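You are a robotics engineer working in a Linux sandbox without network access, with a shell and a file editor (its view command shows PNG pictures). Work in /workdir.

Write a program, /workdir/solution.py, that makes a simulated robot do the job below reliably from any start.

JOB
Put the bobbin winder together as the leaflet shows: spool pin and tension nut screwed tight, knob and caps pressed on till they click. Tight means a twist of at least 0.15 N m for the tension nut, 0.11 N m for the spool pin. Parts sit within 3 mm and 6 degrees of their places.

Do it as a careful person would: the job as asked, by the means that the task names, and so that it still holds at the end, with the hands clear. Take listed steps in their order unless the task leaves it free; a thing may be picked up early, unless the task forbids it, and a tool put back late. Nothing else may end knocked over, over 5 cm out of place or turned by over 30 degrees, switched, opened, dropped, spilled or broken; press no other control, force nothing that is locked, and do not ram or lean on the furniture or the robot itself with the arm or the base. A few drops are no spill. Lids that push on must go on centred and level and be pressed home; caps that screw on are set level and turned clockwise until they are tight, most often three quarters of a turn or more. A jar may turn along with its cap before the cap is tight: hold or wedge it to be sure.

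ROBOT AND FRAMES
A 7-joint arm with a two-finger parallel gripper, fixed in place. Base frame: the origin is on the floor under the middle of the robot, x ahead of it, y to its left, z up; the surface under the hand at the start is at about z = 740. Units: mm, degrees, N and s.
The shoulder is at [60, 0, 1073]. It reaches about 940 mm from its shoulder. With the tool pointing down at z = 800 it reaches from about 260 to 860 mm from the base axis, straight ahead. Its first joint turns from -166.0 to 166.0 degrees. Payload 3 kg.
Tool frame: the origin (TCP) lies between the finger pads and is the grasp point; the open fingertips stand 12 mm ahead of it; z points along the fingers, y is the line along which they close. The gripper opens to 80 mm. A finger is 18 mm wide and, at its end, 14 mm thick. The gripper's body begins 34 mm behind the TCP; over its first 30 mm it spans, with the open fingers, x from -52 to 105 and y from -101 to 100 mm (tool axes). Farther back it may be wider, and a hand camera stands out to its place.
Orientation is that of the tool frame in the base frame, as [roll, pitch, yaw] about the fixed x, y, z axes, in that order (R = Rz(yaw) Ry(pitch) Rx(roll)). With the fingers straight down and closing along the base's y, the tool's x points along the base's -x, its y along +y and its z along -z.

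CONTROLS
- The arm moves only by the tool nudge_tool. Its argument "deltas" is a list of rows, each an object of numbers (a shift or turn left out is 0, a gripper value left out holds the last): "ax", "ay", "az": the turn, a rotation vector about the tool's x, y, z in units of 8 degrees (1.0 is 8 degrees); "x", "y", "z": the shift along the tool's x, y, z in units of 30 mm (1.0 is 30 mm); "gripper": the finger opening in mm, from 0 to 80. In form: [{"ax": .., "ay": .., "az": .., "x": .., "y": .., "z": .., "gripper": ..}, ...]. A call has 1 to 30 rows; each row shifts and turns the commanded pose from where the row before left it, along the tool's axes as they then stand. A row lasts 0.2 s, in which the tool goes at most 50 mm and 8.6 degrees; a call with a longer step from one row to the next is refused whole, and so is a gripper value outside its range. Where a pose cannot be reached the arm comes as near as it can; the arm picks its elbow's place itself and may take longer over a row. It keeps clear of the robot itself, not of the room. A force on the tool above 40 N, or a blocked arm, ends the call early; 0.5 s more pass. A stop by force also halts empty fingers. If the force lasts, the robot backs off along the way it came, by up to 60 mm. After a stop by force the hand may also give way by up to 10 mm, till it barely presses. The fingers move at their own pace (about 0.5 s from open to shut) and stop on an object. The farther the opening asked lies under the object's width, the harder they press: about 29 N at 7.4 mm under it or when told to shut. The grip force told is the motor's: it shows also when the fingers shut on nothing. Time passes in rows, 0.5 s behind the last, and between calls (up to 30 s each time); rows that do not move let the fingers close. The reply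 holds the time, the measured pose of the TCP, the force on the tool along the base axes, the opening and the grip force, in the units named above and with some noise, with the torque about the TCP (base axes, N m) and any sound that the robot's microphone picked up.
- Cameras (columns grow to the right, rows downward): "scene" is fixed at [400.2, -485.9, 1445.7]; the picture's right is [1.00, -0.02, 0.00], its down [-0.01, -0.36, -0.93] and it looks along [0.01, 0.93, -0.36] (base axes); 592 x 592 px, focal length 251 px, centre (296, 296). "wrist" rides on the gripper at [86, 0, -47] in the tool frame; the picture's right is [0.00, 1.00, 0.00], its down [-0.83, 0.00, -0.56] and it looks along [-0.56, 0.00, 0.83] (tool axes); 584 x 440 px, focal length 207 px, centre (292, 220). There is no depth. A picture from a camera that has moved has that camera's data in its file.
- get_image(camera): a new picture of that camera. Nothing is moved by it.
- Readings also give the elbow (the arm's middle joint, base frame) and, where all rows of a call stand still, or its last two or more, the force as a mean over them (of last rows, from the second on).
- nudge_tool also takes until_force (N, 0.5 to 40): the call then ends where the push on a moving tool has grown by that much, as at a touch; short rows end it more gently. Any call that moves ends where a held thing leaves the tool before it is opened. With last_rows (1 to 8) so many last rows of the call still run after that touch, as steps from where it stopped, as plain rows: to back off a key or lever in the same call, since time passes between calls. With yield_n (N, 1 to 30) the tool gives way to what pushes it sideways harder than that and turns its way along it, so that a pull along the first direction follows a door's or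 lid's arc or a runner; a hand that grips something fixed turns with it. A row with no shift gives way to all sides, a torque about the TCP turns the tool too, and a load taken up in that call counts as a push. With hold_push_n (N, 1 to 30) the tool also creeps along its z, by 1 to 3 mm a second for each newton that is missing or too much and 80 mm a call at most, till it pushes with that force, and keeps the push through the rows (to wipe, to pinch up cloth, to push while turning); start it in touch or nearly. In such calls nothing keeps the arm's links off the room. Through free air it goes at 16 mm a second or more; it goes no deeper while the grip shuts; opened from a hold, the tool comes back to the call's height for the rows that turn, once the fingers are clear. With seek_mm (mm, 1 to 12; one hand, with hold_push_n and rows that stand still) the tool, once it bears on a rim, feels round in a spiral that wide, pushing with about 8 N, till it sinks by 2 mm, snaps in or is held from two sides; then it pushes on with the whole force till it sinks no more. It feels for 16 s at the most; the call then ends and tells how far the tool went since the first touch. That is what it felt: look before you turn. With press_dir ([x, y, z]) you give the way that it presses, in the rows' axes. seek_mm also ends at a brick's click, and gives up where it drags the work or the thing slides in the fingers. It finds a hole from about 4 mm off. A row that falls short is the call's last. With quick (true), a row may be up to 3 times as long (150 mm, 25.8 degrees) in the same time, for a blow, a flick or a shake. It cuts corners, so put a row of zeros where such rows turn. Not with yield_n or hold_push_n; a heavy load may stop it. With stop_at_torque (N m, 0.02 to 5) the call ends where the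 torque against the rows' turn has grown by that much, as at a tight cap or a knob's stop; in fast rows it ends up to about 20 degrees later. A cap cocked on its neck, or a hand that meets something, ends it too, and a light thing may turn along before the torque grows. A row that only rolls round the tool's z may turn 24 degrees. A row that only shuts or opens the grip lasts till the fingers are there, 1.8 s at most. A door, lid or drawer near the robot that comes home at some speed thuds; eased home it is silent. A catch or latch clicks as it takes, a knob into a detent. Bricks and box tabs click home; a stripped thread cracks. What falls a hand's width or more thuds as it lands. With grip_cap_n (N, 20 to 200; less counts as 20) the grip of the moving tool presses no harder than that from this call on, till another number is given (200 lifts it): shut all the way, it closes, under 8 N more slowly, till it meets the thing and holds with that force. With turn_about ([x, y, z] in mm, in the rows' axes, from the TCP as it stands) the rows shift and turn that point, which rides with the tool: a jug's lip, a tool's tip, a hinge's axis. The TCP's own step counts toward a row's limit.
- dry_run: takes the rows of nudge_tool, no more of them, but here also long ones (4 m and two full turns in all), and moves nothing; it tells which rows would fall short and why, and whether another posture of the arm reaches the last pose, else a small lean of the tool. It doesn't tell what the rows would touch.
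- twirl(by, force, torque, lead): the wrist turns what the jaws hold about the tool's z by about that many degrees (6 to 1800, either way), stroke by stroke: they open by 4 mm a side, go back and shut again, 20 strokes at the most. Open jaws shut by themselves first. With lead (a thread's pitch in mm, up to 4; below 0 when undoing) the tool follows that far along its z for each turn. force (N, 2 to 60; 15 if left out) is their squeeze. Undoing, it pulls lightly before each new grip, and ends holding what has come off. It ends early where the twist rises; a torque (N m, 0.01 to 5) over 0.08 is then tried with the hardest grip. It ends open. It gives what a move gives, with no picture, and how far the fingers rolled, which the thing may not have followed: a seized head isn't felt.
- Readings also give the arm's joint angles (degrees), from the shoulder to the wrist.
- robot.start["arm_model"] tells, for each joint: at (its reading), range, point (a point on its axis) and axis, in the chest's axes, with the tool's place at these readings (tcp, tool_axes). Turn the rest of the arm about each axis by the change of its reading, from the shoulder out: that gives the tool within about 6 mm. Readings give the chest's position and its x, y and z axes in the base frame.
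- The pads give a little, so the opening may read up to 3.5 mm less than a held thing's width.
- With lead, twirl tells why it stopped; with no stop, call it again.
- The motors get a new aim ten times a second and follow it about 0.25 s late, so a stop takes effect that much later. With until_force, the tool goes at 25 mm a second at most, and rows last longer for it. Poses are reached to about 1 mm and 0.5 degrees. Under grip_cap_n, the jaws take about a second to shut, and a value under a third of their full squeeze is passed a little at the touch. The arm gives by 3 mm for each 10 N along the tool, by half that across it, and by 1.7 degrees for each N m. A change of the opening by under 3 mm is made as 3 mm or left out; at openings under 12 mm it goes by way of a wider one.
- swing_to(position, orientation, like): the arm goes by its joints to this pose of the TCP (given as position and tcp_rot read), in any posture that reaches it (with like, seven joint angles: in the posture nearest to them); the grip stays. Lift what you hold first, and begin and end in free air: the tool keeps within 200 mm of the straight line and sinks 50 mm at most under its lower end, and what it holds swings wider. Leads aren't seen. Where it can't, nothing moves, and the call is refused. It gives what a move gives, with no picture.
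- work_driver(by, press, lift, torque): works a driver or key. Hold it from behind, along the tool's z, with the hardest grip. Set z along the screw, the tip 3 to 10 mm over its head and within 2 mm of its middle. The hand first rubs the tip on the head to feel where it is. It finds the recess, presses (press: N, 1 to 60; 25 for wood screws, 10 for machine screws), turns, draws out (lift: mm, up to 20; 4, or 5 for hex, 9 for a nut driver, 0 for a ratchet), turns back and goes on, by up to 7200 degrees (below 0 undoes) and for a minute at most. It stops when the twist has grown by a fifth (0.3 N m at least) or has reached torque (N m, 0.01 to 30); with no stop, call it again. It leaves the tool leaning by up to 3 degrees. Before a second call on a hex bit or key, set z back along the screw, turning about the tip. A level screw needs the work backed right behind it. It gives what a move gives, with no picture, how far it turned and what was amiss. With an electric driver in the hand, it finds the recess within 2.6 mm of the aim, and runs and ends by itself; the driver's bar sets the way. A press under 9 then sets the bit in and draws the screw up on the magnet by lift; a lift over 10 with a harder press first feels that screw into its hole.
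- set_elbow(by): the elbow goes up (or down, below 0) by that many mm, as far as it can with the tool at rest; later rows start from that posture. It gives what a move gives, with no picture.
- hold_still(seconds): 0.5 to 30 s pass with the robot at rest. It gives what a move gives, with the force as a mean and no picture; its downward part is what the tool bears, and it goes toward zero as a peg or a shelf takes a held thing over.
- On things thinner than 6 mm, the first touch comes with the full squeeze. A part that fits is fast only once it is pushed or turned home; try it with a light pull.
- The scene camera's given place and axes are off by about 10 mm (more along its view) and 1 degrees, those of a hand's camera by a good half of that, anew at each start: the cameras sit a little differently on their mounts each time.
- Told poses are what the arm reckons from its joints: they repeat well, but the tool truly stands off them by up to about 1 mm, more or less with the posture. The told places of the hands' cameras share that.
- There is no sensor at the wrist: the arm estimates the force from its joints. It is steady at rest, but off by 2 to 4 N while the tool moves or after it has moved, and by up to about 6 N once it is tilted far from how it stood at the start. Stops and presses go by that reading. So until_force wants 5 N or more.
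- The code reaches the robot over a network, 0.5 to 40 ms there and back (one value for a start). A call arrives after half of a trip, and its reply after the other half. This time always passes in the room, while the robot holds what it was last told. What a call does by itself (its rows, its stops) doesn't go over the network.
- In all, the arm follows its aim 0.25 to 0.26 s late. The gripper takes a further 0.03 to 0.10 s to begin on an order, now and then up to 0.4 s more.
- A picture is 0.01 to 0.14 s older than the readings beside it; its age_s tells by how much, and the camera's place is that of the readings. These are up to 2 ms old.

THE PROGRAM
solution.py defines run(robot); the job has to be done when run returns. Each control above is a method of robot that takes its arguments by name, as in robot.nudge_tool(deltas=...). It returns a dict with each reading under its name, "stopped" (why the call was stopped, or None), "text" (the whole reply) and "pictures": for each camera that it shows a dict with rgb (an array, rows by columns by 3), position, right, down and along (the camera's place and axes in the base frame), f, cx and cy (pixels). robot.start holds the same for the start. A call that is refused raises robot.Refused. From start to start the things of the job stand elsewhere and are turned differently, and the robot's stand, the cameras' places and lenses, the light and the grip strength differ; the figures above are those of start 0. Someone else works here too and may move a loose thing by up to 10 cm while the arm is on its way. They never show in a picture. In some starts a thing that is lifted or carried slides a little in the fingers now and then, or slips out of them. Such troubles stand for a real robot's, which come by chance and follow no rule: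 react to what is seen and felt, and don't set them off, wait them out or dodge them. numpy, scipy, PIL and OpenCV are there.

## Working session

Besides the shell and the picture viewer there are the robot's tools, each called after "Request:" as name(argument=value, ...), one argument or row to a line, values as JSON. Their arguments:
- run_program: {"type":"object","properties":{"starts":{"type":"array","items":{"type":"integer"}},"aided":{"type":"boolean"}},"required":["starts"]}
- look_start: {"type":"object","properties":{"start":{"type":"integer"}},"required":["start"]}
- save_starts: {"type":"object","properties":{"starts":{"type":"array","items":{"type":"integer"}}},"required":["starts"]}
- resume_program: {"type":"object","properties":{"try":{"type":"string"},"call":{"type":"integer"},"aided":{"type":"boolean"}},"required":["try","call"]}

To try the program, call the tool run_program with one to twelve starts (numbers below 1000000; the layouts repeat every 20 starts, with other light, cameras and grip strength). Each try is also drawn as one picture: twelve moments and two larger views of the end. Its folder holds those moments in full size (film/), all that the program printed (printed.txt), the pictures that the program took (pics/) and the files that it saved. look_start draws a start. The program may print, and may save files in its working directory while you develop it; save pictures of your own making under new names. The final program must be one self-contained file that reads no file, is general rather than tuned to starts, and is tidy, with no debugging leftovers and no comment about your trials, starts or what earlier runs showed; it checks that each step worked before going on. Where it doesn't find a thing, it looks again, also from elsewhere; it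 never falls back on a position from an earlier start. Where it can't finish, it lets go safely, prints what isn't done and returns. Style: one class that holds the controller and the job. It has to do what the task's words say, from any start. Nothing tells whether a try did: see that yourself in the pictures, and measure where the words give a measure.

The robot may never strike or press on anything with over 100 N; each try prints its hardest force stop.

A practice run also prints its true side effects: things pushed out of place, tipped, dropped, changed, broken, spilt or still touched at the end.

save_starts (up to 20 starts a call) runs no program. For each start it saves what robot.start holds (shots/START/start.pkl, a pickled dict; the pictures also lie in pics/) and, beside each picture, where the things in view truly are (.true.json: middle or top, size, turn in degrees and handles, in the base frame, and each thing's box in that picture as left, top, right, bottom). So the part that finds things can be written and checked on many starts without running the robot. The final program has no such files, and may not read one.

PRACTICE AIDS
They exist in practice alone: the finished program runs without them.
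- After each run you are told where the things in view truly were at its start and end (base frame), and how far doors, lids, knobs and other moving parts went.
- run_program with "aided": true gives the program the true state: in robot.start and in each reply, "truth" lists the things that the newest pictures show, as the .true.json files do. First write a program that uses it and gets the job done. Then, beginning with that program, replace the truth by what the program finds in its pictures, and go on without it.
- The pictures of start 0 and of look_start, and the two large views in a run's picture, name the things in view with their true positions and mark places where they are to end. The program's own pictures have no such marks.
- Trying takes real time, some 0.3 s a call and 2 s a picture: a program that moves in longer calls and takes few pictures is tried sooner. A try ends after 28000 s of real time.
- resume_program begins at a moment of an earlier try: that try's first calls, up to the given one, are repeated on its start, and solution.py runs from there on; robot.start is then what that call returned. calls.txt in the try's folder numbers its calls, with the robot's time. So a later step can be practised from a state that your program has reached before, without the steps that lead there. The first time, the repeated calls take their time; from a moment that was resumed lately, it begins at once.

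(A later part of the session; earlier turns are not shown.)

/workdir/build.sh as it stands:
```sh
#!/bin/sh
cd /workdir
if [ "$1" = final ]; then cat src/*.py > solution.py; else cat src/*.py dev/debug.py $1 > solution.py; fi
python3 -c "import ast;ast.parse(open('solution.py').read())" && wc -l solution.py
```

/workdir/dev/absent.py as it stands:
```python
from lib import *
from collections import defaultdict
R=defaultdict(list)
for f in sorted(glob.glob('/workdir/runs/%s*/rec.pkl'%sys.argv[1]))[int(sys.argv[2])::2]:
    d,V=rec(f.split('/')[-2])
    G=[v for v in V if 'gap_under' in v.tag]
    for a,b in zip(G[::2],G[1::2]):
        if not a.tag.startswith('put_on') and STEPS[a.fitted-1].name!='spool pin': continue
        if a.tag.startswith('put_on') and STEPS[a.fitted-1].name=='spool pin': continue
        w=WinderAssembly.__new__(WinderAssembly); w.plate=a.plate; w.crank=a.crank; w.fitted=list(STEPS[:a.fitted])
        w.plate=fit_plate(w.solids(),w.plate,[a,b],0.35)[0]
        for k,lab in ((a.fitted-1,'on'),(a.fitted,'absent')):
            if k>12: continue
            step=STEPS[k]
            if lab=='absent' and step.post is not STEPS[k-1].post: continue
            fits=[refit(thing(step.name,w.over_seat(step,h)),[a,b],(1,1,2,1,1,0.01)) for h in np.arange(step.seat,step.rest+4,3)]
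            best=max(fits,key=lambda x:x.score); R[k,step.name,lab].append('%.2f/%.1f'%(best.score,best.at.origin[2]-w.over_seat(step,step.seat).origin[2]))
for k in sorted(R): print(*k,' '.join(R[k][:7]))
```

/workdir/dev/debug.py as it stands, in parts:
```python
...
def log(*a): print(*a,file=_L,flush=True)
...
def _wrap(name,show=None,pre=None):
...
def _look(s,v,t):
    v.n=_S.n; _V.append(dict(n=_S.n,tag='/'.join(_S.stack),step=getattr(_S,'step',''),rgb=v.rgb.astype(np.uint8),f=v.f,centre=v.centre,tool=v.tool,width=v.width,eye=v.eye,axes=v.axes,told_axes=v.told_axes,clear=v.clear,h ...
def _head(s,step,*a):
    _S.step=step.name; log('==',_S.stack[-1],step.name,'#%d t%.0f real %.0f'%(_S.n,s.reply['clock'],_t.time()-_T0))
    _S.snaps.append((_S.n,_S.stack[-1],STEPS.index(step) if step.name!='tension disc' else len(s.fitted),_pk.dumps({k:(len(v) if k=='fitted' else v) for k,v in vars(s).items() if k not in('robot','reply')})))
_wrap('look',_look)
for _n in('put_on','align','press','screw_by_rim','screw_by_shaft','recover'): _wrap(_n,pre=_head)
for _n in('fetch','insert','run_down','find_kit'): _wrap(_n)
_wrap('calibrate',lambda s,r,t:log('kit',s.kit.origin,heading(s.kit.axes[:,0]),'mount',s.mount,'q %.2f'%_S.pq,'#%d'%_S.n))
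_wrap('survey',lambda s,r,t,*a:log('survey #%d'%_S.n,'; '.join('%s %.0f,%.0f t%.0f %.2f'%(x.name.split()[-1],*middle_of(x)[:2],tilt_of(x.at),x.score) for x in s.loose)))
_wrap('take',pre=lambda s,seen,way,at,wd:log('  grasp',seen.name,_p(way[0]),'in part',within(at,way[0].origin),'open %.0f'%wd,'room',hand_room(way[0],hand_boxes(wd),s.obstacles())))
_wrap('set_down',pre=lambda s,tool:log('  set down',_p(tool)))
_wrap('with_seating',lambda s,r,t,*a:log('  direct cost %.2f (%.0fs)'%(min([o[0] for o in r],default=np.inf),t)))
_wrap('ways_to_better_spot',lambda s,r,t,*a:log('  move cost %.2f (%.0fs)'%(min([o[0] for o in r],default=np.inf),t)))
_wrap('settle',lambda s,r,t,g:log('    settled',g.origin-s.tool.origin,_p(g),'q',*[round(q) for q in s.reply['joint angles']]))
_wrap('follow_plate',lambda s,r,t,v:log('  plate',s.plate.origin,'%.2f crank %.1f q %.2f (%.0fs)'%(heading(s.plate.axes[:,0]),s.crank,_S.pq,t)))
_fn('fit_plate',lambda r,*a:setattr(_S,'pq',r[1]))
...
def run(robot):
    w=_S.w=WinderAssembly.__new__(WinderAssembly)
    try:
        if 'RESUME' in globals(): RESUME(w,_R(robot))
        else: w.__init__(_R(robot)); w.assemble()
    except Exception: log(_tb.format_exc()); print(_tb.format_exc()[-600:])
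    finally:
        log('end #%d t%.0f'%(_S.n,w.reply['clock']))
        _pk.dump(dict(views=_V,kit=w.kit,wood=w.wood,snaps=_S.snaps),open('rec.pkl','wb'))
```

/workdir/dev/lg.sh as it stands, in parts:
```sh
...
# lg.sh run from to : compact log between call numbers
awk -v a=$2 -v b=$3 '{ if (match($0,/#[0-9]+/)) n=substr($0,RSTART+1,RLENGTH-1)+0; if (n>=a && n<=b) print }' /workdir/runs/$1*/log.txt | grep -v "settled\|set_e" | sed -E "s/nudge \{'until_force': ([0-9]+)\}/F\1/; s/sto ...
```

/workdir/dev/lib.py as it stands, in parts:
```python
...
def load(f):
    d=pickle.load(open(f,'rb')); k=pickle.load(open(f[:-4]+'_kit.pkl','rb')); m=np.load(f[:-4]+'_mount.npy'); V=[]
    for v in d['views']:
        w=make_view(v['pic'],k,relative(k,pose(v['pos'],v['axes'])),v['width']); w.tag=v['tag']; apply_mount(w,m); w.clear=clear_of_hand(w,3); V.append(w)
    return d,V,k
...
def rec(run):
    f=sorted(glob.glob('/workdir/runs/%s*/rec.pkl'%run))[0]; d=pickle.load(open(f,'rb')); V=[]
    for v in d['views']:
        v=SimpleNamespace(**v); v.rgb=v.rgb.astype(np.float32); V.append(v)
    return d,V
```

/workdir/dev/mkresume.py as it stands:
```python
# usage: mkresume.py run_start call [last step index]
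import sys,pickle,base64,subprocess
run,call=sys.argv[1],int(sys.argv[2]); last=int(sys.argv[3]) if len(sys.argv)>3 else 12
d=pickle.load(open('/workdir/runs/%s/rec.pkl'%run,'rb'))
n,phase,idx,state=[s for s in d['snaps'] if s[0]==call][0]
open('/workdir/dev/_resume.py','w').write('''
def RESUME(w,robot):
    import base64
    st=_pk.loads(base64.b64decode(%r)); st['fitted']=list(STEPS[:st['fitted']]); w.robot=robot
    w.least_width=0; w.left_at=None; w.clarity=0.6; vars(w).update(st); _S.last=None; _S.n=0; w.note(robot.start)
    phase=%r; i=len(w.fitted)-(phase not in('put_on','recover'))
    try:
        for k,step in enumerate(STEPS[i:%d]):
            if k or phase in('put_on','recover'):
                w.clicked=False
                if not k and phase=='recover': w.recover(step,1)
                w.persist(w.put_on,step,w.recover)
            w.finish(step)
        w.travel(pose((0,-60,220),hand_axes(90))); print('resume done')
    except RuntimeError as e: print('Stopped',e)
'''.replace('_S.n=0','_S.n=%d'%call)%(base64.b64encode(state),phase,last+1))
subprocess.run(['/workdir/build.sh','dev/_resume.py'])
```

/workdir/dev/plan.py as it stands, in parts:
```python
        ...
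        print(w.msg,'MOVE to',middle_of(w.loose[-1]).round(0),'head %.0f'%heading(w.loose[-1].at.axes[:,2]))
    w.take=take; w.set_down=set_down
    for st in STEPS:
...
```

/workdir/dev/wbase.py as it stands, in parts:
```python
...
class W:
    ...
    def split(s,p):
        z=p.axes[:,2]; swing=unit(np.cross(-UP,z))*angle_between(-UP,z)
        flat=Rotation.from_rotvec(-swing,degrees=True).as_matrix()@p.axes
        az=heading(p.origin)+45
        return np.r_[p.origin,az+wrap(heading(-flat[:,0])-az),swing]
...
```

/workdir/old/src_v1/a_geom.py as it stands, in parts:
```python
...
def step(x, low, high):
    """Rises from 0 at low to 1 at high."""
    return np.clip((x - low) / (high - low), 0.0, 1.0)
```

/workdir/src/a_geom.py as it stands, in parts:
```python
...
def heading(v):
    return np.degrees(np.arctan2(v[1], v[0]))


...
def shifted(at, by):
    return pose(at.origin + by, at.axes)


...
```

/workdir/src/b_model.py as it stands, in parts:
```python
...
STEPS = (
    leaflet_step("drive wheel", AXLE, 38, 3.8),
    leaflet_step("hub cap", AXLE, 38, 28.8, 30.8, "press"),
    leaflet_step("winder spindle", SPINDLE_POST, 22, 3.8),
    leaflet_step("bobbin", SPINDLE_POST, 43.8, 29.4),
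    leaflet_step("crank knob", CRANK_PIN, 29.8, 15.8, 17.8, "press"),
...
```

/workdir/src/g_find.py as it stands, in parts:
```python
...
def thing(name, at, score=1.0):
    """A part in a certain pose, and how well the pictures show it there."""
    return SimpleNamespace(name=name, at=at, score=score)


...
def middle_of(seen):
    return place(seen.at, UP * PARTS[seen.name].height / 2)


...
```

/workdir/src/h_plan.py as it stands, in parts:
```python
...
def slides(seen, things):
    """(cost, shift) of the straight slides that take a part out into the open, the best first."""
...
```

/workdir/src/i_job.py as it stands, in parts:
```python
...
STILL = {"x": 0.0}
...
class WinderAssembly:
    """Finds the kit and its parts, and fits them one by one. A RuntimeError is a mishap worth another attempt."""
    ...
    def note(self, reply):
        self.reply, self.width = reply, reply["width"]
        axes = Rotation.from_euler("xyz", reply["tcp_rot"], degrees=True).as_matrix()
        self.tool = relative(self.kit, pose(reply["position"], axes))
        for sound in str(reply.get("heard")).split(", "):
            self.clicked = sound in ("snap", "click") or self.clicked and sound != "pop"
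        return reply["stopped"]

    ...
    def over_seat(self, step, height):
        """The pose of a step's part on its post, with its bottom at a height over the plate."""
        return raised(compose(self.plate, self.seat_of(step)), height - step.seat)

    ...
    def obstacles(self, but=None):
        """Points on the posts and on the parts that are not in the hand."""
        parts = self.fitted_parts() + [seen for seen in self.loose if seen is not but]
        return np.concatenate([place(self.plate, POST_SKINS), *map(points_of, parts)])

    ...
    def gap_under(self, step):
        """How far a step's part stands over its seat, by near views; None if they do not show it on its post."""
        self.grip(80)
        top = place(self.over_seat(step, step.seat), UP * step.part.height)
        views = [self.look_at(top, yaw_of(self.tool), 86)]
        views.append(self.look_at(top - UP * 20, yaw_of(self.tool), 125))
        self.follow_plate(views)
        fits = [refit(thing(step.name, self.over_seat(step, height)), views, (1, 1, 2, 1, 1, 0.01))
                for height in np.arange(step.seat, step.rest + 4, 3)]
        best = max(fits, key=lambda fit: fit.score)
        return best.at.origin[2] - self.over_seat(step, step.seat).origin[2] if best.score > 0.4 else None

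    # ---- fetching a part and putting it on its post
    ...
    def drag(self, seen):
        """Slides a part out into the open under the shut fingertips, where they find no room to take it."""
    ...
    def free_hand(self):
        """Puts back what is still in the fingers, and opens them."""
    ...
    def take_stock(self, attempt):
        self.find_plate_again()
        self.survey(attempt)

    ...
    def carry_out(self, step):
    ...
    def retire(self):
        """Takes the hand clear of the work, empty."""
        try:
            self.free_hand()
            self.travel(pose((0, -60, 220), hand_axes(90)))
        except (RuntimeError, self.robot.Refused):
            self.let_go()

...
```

```bash
cd /workdir && python3 - <<'E'
import re
p='src/i_job.py'; s=open(p).read()
s=s.replace("""        return best.at.origin[2] - self.over_seat(step, step.seat).origin[2] if best.score > 0.4 else None
""","""        gap = best.at.origin[2] - self.over_seat(step, step.seat).origin[2]
        return gap if best.score > 0.5 * self.clarity and gap > -1.7 else None
""")
open(p,'w').write(s)
p='dev/absent.py'; s=open(p).read()
s=s.replace("    d,V=rec(f.split('/')[-2])\n","    d,V=rec(f.split('/')[-2]); cl=float([l for l in open(f.replace('rec.pkl','log.txt')) if l.startswith('kit')][0].split(' q ')[1].split()[0])\n").replace("(best.score,best.at","(best.score/cl,best.at")
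open(p,'w').write(s)
E
(python3 dev/absent.py 020 0 > /tmp/a0.txt &  python3 dev/absent.py 020 1 > /tmp/a1.txt; wait); cat /tmp/a0.txt /tmp/a1.txt | sort -n -s -k1,1 | cut -c1-130
```

```text
0 drive wheel on 1.28/0.3 1.10/-0.1 1.24/0.0 1.42/0.2 1.13/0.0 1.32/0.1
0 drive wheel on 1.26/0.2 1.27/0.3 1.09/-0.0 1.10/0.0 1.05/0.1 1.25/0.1
1 hub cap absent 0.23/-1.2 0.21/-1.2 0.25/-1.5 0.19/-1.2 0.22/-1.7 0.23/-1.5
1 hub cap on 0.96/1.1 1.08/1.4 1.02/1.4 1.10/1.1 1.12/1.5 1.08/0.9
1 hub cap absent 0.27/-1.1 0.16/-1.2 0.33/3.4 0.26/-1.4 0.23/-1.4 0.18/3.7
1 hub cap on 1.00/0.9 1.13/1.0 1.05/1.4 1.07/1.3 1.06/1.4 1.16/1.0
2 winder spindle on 0.94/-0.5 0.92/-0.1 0.96/-0.3 0.96/-1.1 0.96/0.0
2 winder spindle on 0.95/-0.4 0.94/-0.1 0.84/-0.0 0.95/-0.1 0.92/-0.3 0.98/-0.5
3 bobbin absent 0.31/2.3 0.26/-0.9 0.23/0.5 0.27/1.4 0.28/3.6
3 bobbin on 1.08/0.6 1.00/0.9 1.12/0.4 1.08/0.4 0.99/0.3
3 bobbin absent 0.23/0.2 0.21/4.1 0.32/-1.1 0.32/0.5 0.29/0.3 0.28/-0.8
3 bobbin on 1.02/0.4 1.05/0.5 1.02/0.1 1.04/0.4 1.01/0.4 0.99/0.4
4 crank knob on 1.25/1.0 1.16/0.8 1.23/1.1 1.42/1.3 0.96/1.1
4 crank knob on 1.11/1.0 1.17/0.9 1.13/1.1 1.08/1.2 1.14/0.9 1.26/1.0
5 tension disc on 0.92/0.8 0.96/1.2 0.88/0.7 0.93/0.9 0.96/0.9
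5 tension disc on 0.95/1.1 0.86/1.0 0.86/0.7 0.98/0.5 0.92/0.7 1.01/0.5
6 tension disc absent 0.90/-2.6 0.97/-2.3 0.89/-2.8 0.93/-2.6 0.97/-2.6
6 tension disc on 1.02/1.1 0.94/1.4 1.01/0.8 0.97/1.1 0.99/1.4
6 tension disc absent 0.94/-2.4 0.86/-2.5 0.85/-2.6 0.97/-2.6 0.92/-2.8 1.01/-3.0
6 tension disc on 0.81/0.9 1.00/1.0 1.01/0.5 0.95/1.0 0.96/0.9 0.95/0.8
7 tension spring absent 0.24/3.2 0.28/3.5 0.17/1.6 0.12/0.5 0.31/3.3
7 tension spring on 0.70/0.8 0.73/0.3 0.65/-0.4 0.83/0.7 0.85/0.6
7 tension spring absent 0.22/0.7 0.23/1.5 0.33/2.9 0.35/3.1 0.32/0.3 0.22/1.0
7 tension spring on 0.74/-1.0 0.62/-0.5 0.85/-0.3 0.81/-0.2 0.86/-0.2 0.65/-0.5
8 tension nut absent 0.16/-0.1 0.31/0.5 0.24/0.3 0.20/-0.2 0.34/-0.1
8 tension nut on 1.06/5.5 0.96/5.9 1.01/5.5 0.87/5.7 0.95/5.8
8 tension nut absent 0.28/-0.5 0.20/-0.5 0.38/0.1 0.40/2.9 0.34/-0.2 0.25/-0.4
8 tension nut on 1.05/5.1 0.93/5.8 0.90/5.9 1.03/5.7 0.97/5.8 0.91/5.5
9 spool pin on 0.90/4.7 0.95/0.1 0.87/5.6 1.06/-0.2 1.01/5.0 1.11/-0.0 0.97/5.8
9 spool pin on 0.93/5.9 1.10/0.3 1.08/5.0 1.04/0.1 0.93/6.0 1.07/0.0 0.89/0.4
10 spool felt absent 0.22/10.2 0.21/-0.2 0.18/21.2 0.21/11.9 0.20/10.0 0.19/19.5 0.16/15.4
10 spool felt on 0.74/-0.6 0.78/-0.1 1.06/0.0 1.11/0.0
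10 spool felt absent 0.20/10.5 0.26/17.4 0.18/15.3 0.16/8.0 0.22/13.4 0.25/4.0 0.23/-2.0
10 spool felt on 1.07/0.2 1.01/0.4 0.65/-0.0 1.01/0.0 0.83/-0.7
11 spool absent 0.16/2.8 0.16/3.1 0.07/-0.4 0.05/3.4
11 spool on 1.00/-0.4 0.98/0.1 1.10/0.6 1.19/0.5
11 spool absent 0.09/3.0 0.07/3.3 0.22/3.6 0.12/3.1 0.12/2.8
11 spool on 1.02/-0.1 1.05/0.7 1.00/0.2 0.98/-0.1 1.06/-0.1
12 spool cap absent 0.14/0.8 0.21/3.4 0.19/5.1 0.13/2.7
12 spool cap on 1.13/1.5 0.97/1.6 1.14/2.1 1.29/1.9
12 spool cap absent 0.27/3.0 0.09/3.5 0.23/2.9 0.17/3.8 0.16/4.0
12 spool cap on 1.10/2.4 1.13/2.1 0.97/1.8 0.99/1.6 1.11/1.5
```

```bash
cd /workdir && python3 - <<'E'
p='dev/debug.py'; s=open(p).read()
s=s.replace("""def _head(s,step,*a):
    _S.step=step.name; log('==',_S.stack[-1],step.name,'#%d t%.0f real %.0f'%(_S.n,s.reply['clock'],_t.time()-_T0))
    _S.snaps.append((_S.n,_S.stack[-1],STEPS.index(step) if step.name!='tension disc' else len(s.fitted),_pk.dumps({k:(len(v) if k=='fitted' else v) for k,v in vars(s).items() if k not in('robot','reply')})))
""","""def _head(s,step,*a):
    if _S.stack[-1]=='take_stock': step=_S.cur
    if _S.stack[-1]=='align' and abs(s.crank)<=2.5: return
    _S.step=step.name; log('==',_S.stack[-1],step.name,'#%d t%.0f real %.0f'%(_S.n,s.reply['clock'],_t.time()-_T0))
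    _S.snaps.append((_S.n,_S.stack[-1],[x is _S.cur for x in STEPS].index(True),_pk.dumps({k:(len(v) if k=='fitted' else v) for k,v in vars(s).items() if k not in('robot','reply')})))
    _dump()
def _dump():
    w=_S.w
    _pk.dump(dict(views=_V,kit=w.kit,wood=w.wood,snaps=_S.snaps),open('rec.pkl','wb')) if getattr(_S,'final',0) else None
_co=WinderAssembly.carry_out
def _carry(s,step): _S.cur=step; _co(s,step)
WinderAssembly.carry_out=_carry
""")
s=s.replace("'screw_by_shaft','recover')","'screw_by_shaft','take_stock')")
s=s.replace("_wrap('set_down',","_wrap('drag',pre=lambda s,seen:log('  drag',seen.name,middle_of(seen)),show=lambda s,r,t,seen:log('  dragged to',middle_of(seen)))\n_wrap('find_plate_again',lambda s,r,t:log('  kit',s.kit.origin,heading(s.kit.axes[:,0])))\n_wrap('set_down',")
s=s.replace("_wrap('follow_plate',lambda s,r,t,v:","_wrap('follow_plate',lambda s,r,t,v,**k:")
s=s.replace("loose=[thing(x.name,x.at,x.score) for x in s.loose]))","kit=s.kit,loose=[thing(x.name,x.at,x.score) for x in s.loose]))")
s=s.replace("""        _pk.dump(dict(views=_V,kit=w.kit,wood=w.wood,snaps=_S.snaps),open('rec.pkl','wb'))
""","""        _S.final=1; _dump()
""")
open(p,'w').write(s)
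open('dev/mkresume.py','w').write('''# usage: mkresume.py run_start call [last step index]
import sys,pickle,base64,subprocess,glob
run,call=sys.argv[1],int(sys.argv[2]); last=int(sys.argv[3]) if len(sys.argv)>3 else 12
d=pickle.load(open(glob.glob('/workdir/runs/%s*/rec.pkl'%run)[0],'rb'))
n,phase,idx,state=[s for s in d['snaps'] if s[0]==call][0]
open('/workdir/dev/_resume.py','w').write(\'\'\'
def RESUME(w,robot):
    import base64
    st=_pk.loads(base64.b64decode(%r)); st['fitted']=list(STEPS[:st['fitted']]); w.robot=robot
    w.least_width=0; w.clarity=0.6; vars(w).update(st); _S.last=None; _S.n=%d; w.note(robot.start)
    phase=%r; i=%d; _S.cur=STEPS[i]
    try:
        if phase in('recover','take_stock'): w.free_hand(); w.take_stock(1)
        for step in STEPS[i:%d]: w.carry_out(step)
        print('resume done')
    except RuntimeError as e: print('Stopped',e)
    w.retire()
\'\'\'%(base64.b64encode(state),call,phase,idx,last+1))
subprocess.run(['/workdir/build.sh','dev/_resume.py'])
''')
p='dev/plan.py'; s=open(p).read()
s=s.replace("    w.take=take;","""    def drag(seen):
        sl_=slides(seen,w.obstacles(but=seen))
        print(L,seen.name,'DRAG',sl_[:1]); seen.at=shifted(seen.at,sl_[0][1])
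    w.drag=drag
    w.take=take;""")
open(p,'w').write(s)
E
grep -n "final" dev/debug.py; (python3 dev/plan.py 0 1 2 3 4 5 6 7 8 9 > /tmp/p0.txt 2>&1 & python3 dev/plan.py 10 11 12 13 14 15 16 17 18 19 > /tmp/p1.txt 2>&1; wait); cat /tmp/p0.txt /tmp/p1.txt | cut -c1-130
```

```text
35:        finally: _S.stack.pop()
54:    _pk.dump(dict(views=_V,kit=w.kit,wood=w.wood,snaps=_S.snaps),open('rec.pkl','wb')) if getattr(_S,'final',0) else None
85:    finally:
87:        _S.final=1; _dump()
 0 tension disc   t  0 pick  100/ -0 h12 w38 [0. 6. 4.] put  170/ -0 c0.9 0s
 0 spool pin      t 98 pick  143/-10 h33 w18 [ 1.  6. 19.] MOVE to [-180.  -40.    8.] head -90
 0 spool pin      t 98 pick   90/ 26 h35 w18 [ 1.  5. 18.] put  170/-72 c1.2 7s
 0 spool felt     t  0 pick   80/ -0 h12 w52 [0. 6. 5.] put  140/ -0 c1.3 0s
 0 spool          t 90 pick  -92/-42 h39 w44 [ 3.  6. 16.] put -130/ 48 c0.6 2s
 1 crank knob     t 83 pick -121/-38 h31 w31 [ 1.  6. 16.] put  150/ 45 c0.3 1s
 1 tension disc   t  0 pick  100/ -0 h12 w38 [0. 6. 4.] put  160/ -0 c0.7 0s
 1 spool pin      t 98 pick  122/ 10 h55 w18 [ 1.  6. 14.] MOVE to [-180.  -40.    8.] head -90
 1 spool pin      t 98 pick   90/ 26 h35 w18 [ 1.  5. 18.] put  170/-72 c1.2 6s
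 1 spool felt     t  0 pick   80/ -0 h12 w52 [0. 6. 5.] put  150/ -0 c1.3 0s
 1 spool          t 90 pick  159/ -0 h20 w44 [7. 7. 9.] MOVE to [-200.   40.   16.] head -150
 1 spool          t 90 pick -150/-46 h39 w44 [ 3.  6. 16.] put  -90/ 44 c0.3 8s
 2 tension disc   t  0 pick  100/ -0 h12 w38 [0. 6. 4.] put  170/ -0 c0.9 0s
 2 spool pin      t 98 pick  112/ 15 h30 w47 [ 1.  3. 18.] MOVE to [-180.  -40.    8.] head -90
 2 spool pin      t 98 pick   90/ 26 h35 w18 [ 1.  5. 18.] put -180/-72 c1.2 6s
 2 spool felt     t  0 pick   80/ -0 h12 w52 [0. 6. 5.] put  160/ -0 c1.3 0s
 3 tension disc   t  0 pick  100/ -0 h12 w38 [0. 6. 4.] put  160/ -0 c0.7 0s
 3 spool pin      t 98 pick   69/ 20 h55 w18 [ 1.  6. 15.] MOVE to [200. -40.   8.] head -90
 3 spool pin      t 98 pick   90/ 26 h45 w18 [ 1.  6. 18.] put  160/-72 c1.4 11s
 3 spool felt     t  0 pick   80/ -0 h12 w52 [0. 6. 5.] put  150/ -0 c1.3 0s
 4 tension disc   t  0 pick  100/ -0 h12 w38 [0. 6. 4.] put  160/ -0 c0.7 0s
 4 spool pin      t 98 pick  103/  0 h54 w29 [ 1.  4. 22.] MOVE to [-180.  -40.    8.] head -90
 4 spool pin      t 98 pick   90/ 26 h35 w18 [ 1.  5. 18.] put  170/-72 c1.2 5s
 4 spool felt     t  0 pick   80/ -0 h12 w52 [0. 6. 5.] put  150/ -0 c1.3 0s
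 5 crank knob     t 83 pick -119/-34 h31 w31 [ 1.  6. 14.] put  150/ 49 c0.5 1s
 5 tension disc   t  0 pick  110/ -0 h12 w38 [0. 6. 4.] put  160/ -0 c0.7 0s
 5 spool pin      t  0 pick  150/ -0 h50 w18 [25.  6.  8.] MOVE to [200. -40.  38.] head 0
 5 spool felt     t  0 pick   80/ -0 h12 w52 [0. 6. 5.] put  150/ -0 c1.3 0s
 6 crank knob     t 83 pick  100/ 15 h17 w46 [ 1.  6. 22.] MOVE to [200. -40.   9.] head 0
 6 crank knob     t 83 pick   -0/-38 h25 w31 [ 1.  6. 24.] put  170/ 45 c0.4 5s
 6 tension disc   t  0 pick  100/ -0 h12 w38 [0. 6. 4.] put  170/ -0 c0.9 0s
 6 tension spring t  0 pick  110/ -0 h14 w25 [1. 5. 3.] put  160/ -0 c0.5 1s
 6 spool pin      t 98 pick  157/  0 h34 w18 [ 1.  6. 24.] MOVE to [-200.  -60.    8.] head -90
 6 spool pin      t 98 pick   90/ 26 h45 w18 [ 1.  6. 18.] put -180/-72 c1.3 6s
 6 spool felt     t  0 pick   80/ -0 h12 w52 [0. 6. 5.] put  160/ -0 c1.3 0s
 7 crank knob     t 83 pick -156/-10 h23 w31 [ 1.  6. 19.] MOVE to [200. -40.   9.] head 0
 7 crank knob     t 83 pick   -0/-38 h25 w31 [ 1.  6. 24.] put  170/ 45 c0.4 6s
 7 tension disc   t  0 pick  110/ -0 h12 w38 [0. 6. 4.] put  170/ -0 c0.9 0s
 7 spool pin      t 98 pick   83/-15 h30 w47 [ 1.  3. 19.] MOVE to [-200.  -20.    8.] head -90
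 7 spool pin      t 98 pick   90/ 26 h45 w18 [ 1.  6. 18.] put  170/-72 c1.2 1s
 7 spool felt     t  0 pick   80/ -0 h12 w52 [0. 6. 5.] put  160/ -0 c1.3 0s
 8 tension disc   t  0 pick  100/ -0 h12 w38 [0. 6. 4.] put  170/ -0 c0.9 0s
 8 tension spring t  0 pick  120/ -0 h14 w25 [2. 6. 5.] put  150/ -0 c0.5 1s
 8 spool pin      t 98 pick  -95/-10 h33 w18 [ 1.  6. 19.] MOVE to [-200.  -60.    8.] head -90
 8 spool pin      t 98 pick   90/ 26 h45 w18 [ 1.  6. 18.] put -180/-72 c1.3 6s
 8 spool felt     t  0 pick   80/ -0 h12 w52 [0. 6. 5.] put  160/ -0 c1.3 0s
 9 crank knob     t 83 pick  114/ -0 h18 w47 [ 1.  6. 22.] MOVE to [200.  40.   9.] head 0
 9 crank knob     t 83 pick   -0/-38 h25 w31 [ 1.  6. 24.] put  170/ 45 c0.4 6s
 9 spool pin      t 98 pick   65/  0 h34 w18 [11.  6. 14.] MOVE to [-180.  -60.    8.] head -90
 9 tension disc   t  0 pick  100/ -0 h12 w38 [0. 6. 4.] put  150/ -0 c0.7 0s
 9 spool pin      t 98 pick   90/ 26 h45 w18 [ 1.  6. 18.] put -160/-72 c1.3 1s
 9 spool felt     t  0 pick   80/ -0 h12 w52 [0. 6. 5.] put  140/ -0 c1.3 0s
10 tension disc   t  0 pick  100/ -0 h12 w38 [0. 6. 4.] put  170/ -0 c0.9 0s
10 spool pin      t 98 pick   85/-10 h33 w18 [ 1.  6. 16.] MOVE to [-180.   20.    8.] head 90
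10 spool pin      t 98 pick  -90/ 22 h35 w18 [ 1.  5. 16.] put  170/-76 c1.5 9s
10 spool felt     t  0 pick   80/ -0 h12 w52 [0. 6. 5.] put  150/ -0 c1.3 0s
11 crank knob     t 83 pick -129/-15 h17 w46 [1. 4. 4.] MOVE to [-200.  -20.    9.] head -150
11 crank knob     t 83 pick -150/-38 h28 w31 [ 1.  6. 19.] put  160/ 45 c0.3 7s
11 tension disc   t  0 pick  100/ -0 h12 w38 [0. 6. 4.] put  160/ -0 c0.7 0s
11 spool          t  0 pick  100/ -0 h36 w44 [23.  6. 22.] MOVE to [-200.   20.   22.] head 0
11 spool pin      t 98 pick -120/-46 h56 w18 [ 1.  6. 16.] put -140/ 52 c0.7 1s
11 spool felt     t  0 pick   80/ -0 h12 w52 [0. 6. 5.] put  150/ -0 c1.3 0s
12 tension disc   t  0 pick  100/ -0 h12 w38 [0. 6. 4.] put  160/ -0 c0.7 0s
12 spool pin      t 98 pick -133/-10 h33 w18 [ 1.  6. 14.] MOVE to [-180.  -40.    8.] head -90
12 spool pin      t 98 pick   90/ 26 h35 w18 [ 1.  5. 18.] put  170/-72 c1.2 8s
12 spool felt     t  0 pick   80/ -0 h12 w52 [0. 6. 5.] put  150/ -0 c1.3 0s
13 crank knob     t 83 pick   89/ 15 h17 w46 [ 1.  6. 24.] MOVE to [160.  40.   9.] head -30
13 crank knob     t 83 pick  150/ 22 h25 w31 [ 1.  6. 18.] put   30/-61 c0.8 6s
13 tension disc   t  0 pick  100/ -0 h12 w38 [0. 6. 4.] put  160/ -0 c0.7 0s
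13 spool pin      t 98 pick -151/-30 h32 w18 [1. 3. 5.] MOVE to [-200.   40.    8.] head 60
13 spool pin      t 98 pick -120/ 22 h35 w18 [ 1.  5. 13.] put  160/-76 c2.0 4s
13 spool felt     t  0 pick   80/ -0 h12 w52 [0. 6. 5.] put  150/ -0 c1.3 0s
14 tension disc   t  0 pick  100/ -0 h12 w38 [0. 6. 4.] put  160/ -0 c0.7 0s
14 spool pin      t 98 pick -173/  0 h44 w18 [ 1.  6. 13.] MOVE to [-180.  -40.    8.] head -90
14 spool pin      t 98 pick   90/ 26 h45 w18 [ 1.  6. 18.] put -160/-72 c1.4 7s
14 spool felt     t  0 pick   80/ -0 h12 w52 [0. 6. 5.] put  150/ -0 c1.3 0s
15 tension disc   t  0 pick  100/ -0 h12 w38 [0. 6. 4.] put  160/ -0 c0.7 0s
15 spool pin      t 98 pick  -52/-30 h32 w18 [1. 3. 3.] MOVE to [-200.   40.    8.] head -60
15 spool pin      t 98 pick  120/ 26 h35 w18 [ 1.  5. 10.] put  170/-72 c1.2 5s
15 spool felt     t  0 pick   80/ -0 h12 w52 [0. 6. 5.] put  140/ -0 c1.3 0s
16 tension disc   t  0 pick  100/ -0 h12 w38 [0. 6. 4.] put  170/ -0 c0.9 0s
16 tension spring t  0 pick   90/ -0 h14 w25 [2. 6. 4.] put  150/ -0 c0.5 1s
16 spool pin      t 98 pick -105/ 30 h34 w18 [-0.  2.  4.] MOVE to [-160.  -60.   39.] head 30
16 spool felt     t  0 pick   80/ -0 h12 w52 [0. 6. 5.] put  150/ -0 c1.3 0s
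17 crank knob     t 83 pick  120/ -0 h23 w31 [ 1.  6. 16.] MOVE to [200. -40.   9.] head -0
17 crank knob     t 83 pick   -0/-38 h25 w31 [ 1.  6. 24.] put  170/ 45 c0.4 5s
17 tension disc   t  0 pick  100/ -0 h12 w38 [0. 6. 4.] put  170/ -0 c0.9 0s
17 tension spring t  0 pick   90/ -0 h14 w25 [2. 6. 6.] put  130/ -0 c0.5 1s
17 spool pin      t 98 pick   73/ -0 h34 w18 [ 1.  6. 17.] MOVE to [200.  40.   8.] head 60
17 spool pin      t 98 pick -120/ 26 h35 w18 [1. 5. 9.] put  170/-72 c1.2 6s
17 spool felt     t  0 pick   80/ -0 h12 w52 [0. 6. 5.] put  140/ -0 c1.3 0s
18 crank knob     t 83 pick  -84/-30 h20 w38 [ 1.  5. 16.] MOVE to [200. -40.   9.] head -0
18 crank knob     t 83 pick   -0/-38 h25 w31 [ 1.  6. 24.] put  170/ 45 c0.4 4s
18 tension disc   t  0 pick  110/ -0 h12 w38 [0. 6. 4.] put  160/ -0 c0.7 0s
18 spool felt     t  0 pick   80/ -0 h12 w52 [0. 6. 5.] put  150/ -0 c1.3 0s
18 spool          t 90 pick  -94/-42 h39 w44 [ 3.  6. 16.] put -130/ 48 c0.6 2s
19 tension disc   t  0 pick  100/ -0 h12 w38 [0. 6. 4.] put  150/ -0 c0.7 0s
19 spool pin      t 98 pick  -99/-10 h33 w18 [ 1.  6. 13.] MOVE to [-180.  -40.    8.] head -90
19 spool pin      t 98 pick   90/ 26 h35 w18 [ 1.  5. 18.] put  170/-72 c1.2 7s
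19 spool felt     t  0 pick   80/ -0 h12 w52 [0. 6. 5.] put  140/ -0 c1.3 0s
```

```bash
cd /workdir && for d in runs/019* runs/020*; do [ -f $d/log.txt ] && grep -B3 -A0 "slipped" $d/log.txt | grep -v "settled\|^--\|put_on Runt" | sed -E "s/nudge \{'until_force': ([0-9]+)\}/F\1/; s/Tz [-0-9.]+//" | cut -c1-150 | sed "s|^|${d#runs/} |" ; done | grep -v "F6\|F7" | head -70
```

```text
020_start106     #390 t558 nudge  g0 [ 14.98 105.4   22.15] F [-0.7, -0.4, -0.3]  w 24.4  
020_start106     #395 t562 nudge   [-108.78   -0.32  117.15] F [0.8, -2.2, -0.8]  w 0.0 stopped in row 10: the held thing left the tool {'heard': 'thud'}
020_start106 !! #395 insert RuntimeError('the tension disc has slipped in the fingers')
020_start110     #342 t480 nudge  g0 [ 15.13 105.52  21.86] F [0.2, -3.1, 6.3]  w 23.2  
020_start110     #343 t482 nudge   [ 14.21 104.46  39.46] F [1.6, -1.7, 0.1]  w 0.0 stopped in row 5: the held thing left the tool 
020_start110 !! #343 take RuntimeError('the tension disc has slipped in the fingers')
020_start110     #603 t1032 nudge  g0 [-178.71   17.61   16.66] F [2.2, -0.6, 1.7]  w 4.8  
020_start110     #604 t1034 nudge   [-178.71   17.75   35.96] F [1.3, -0.7, 0.2]  w 0.0 stopped in row 5: the held thing left the tool 
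020_start110 !! #604 take RuntimeError('the spool pin has slipped in the fingers')
020_start112     #208 t294 nudge  g0 [ 204.83 -102.45   13.26] F [1.9, 1.3, 1.9]  w 22.8  
020_start112     #214 t302 nudge   [-67.83  11.3   99.16] F [3.2, 1.2, 0.4]  w 0.0 stopped in row 3: the held thing left the tool 
020_start112 !! #214 insert RuntimeError('the bobbin has slipped in the fingers')
020_start112     #621 t1060 nudge  g0 [-181.79  -38.83   15.76] F [1.3, 1.4, 0.3]  w 4.5  
020_start112     #622 t1062 nudge   [-181.86  -39.18   36.06] F [0.3, 0.7, -0.3]  w 0.0 stopped in row 5: the held thing left the tool 
020_start112 !! #622 take RuntimeError('the spool pin has slipped in the fingers')
020_start118     #147 t220 nudge  g0 [159.88 -65.24  25.42] F [-0.1, 1.8, 2.1]  w 15.0  
020_start118     #152 t225 nudge   [101.95  -3.66 105.02] F [-0.1, 1.7, 1.4]  w 0.0 stopped in row 8: the held thing left the tool 
020_start118 !! #152 insert RuntimeError('the winder spindle has slipped in the fingers')
```

```bash
cd /workdir && cat > dev/drops.py <<'E'

# ---- practice-only: the fingers are opened on the way, so that a part falls
_D=SimpleNamespace(at=None,rng=None,done=set())
_take=WinderAssembly.take
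def _take2(s,seen,*a):
    if _D.rng is None: _D.rng=np.random.default_rng(int(abs(s.kit.origin[0])*1e4))
    key=(len(s.fitted),seen.name); _D.at=None
    _D.want=_D.rng.random()<(0.1 if key in _D.done else 0.45)
    if _D.want: _D.done.add(key)
    _take(s,seen,*a)
    if _D.want: _D.at=s.reply['clock']+_D.rng.uniform(0.3,8)
WinderAssembly.take=_take2
_nudge=WinderAssembly.nudge
def _nudge2(s,rows,**o):
    if s.held and _D.at and not o:
        k=max(int((_D.at-s.reply['clock'])/0.2),0)
        if k<min(len(rows),24):
            rows=[dict(r) for r in rows[:k+2]]+[dict(STILL)]*2+[{'gripper':0.0},dict(STILL)]
            rows[k]['gripper']=float(min(s.width+9,80)); _D.at=None; log('  PRACTICE DROP',s.held.name)
    return _nudge(s,rows,**o)
WinderAssembly.nudge=_nudge2
E
./build.sh dev/drops.py
```

```text
1759 solution.py
```

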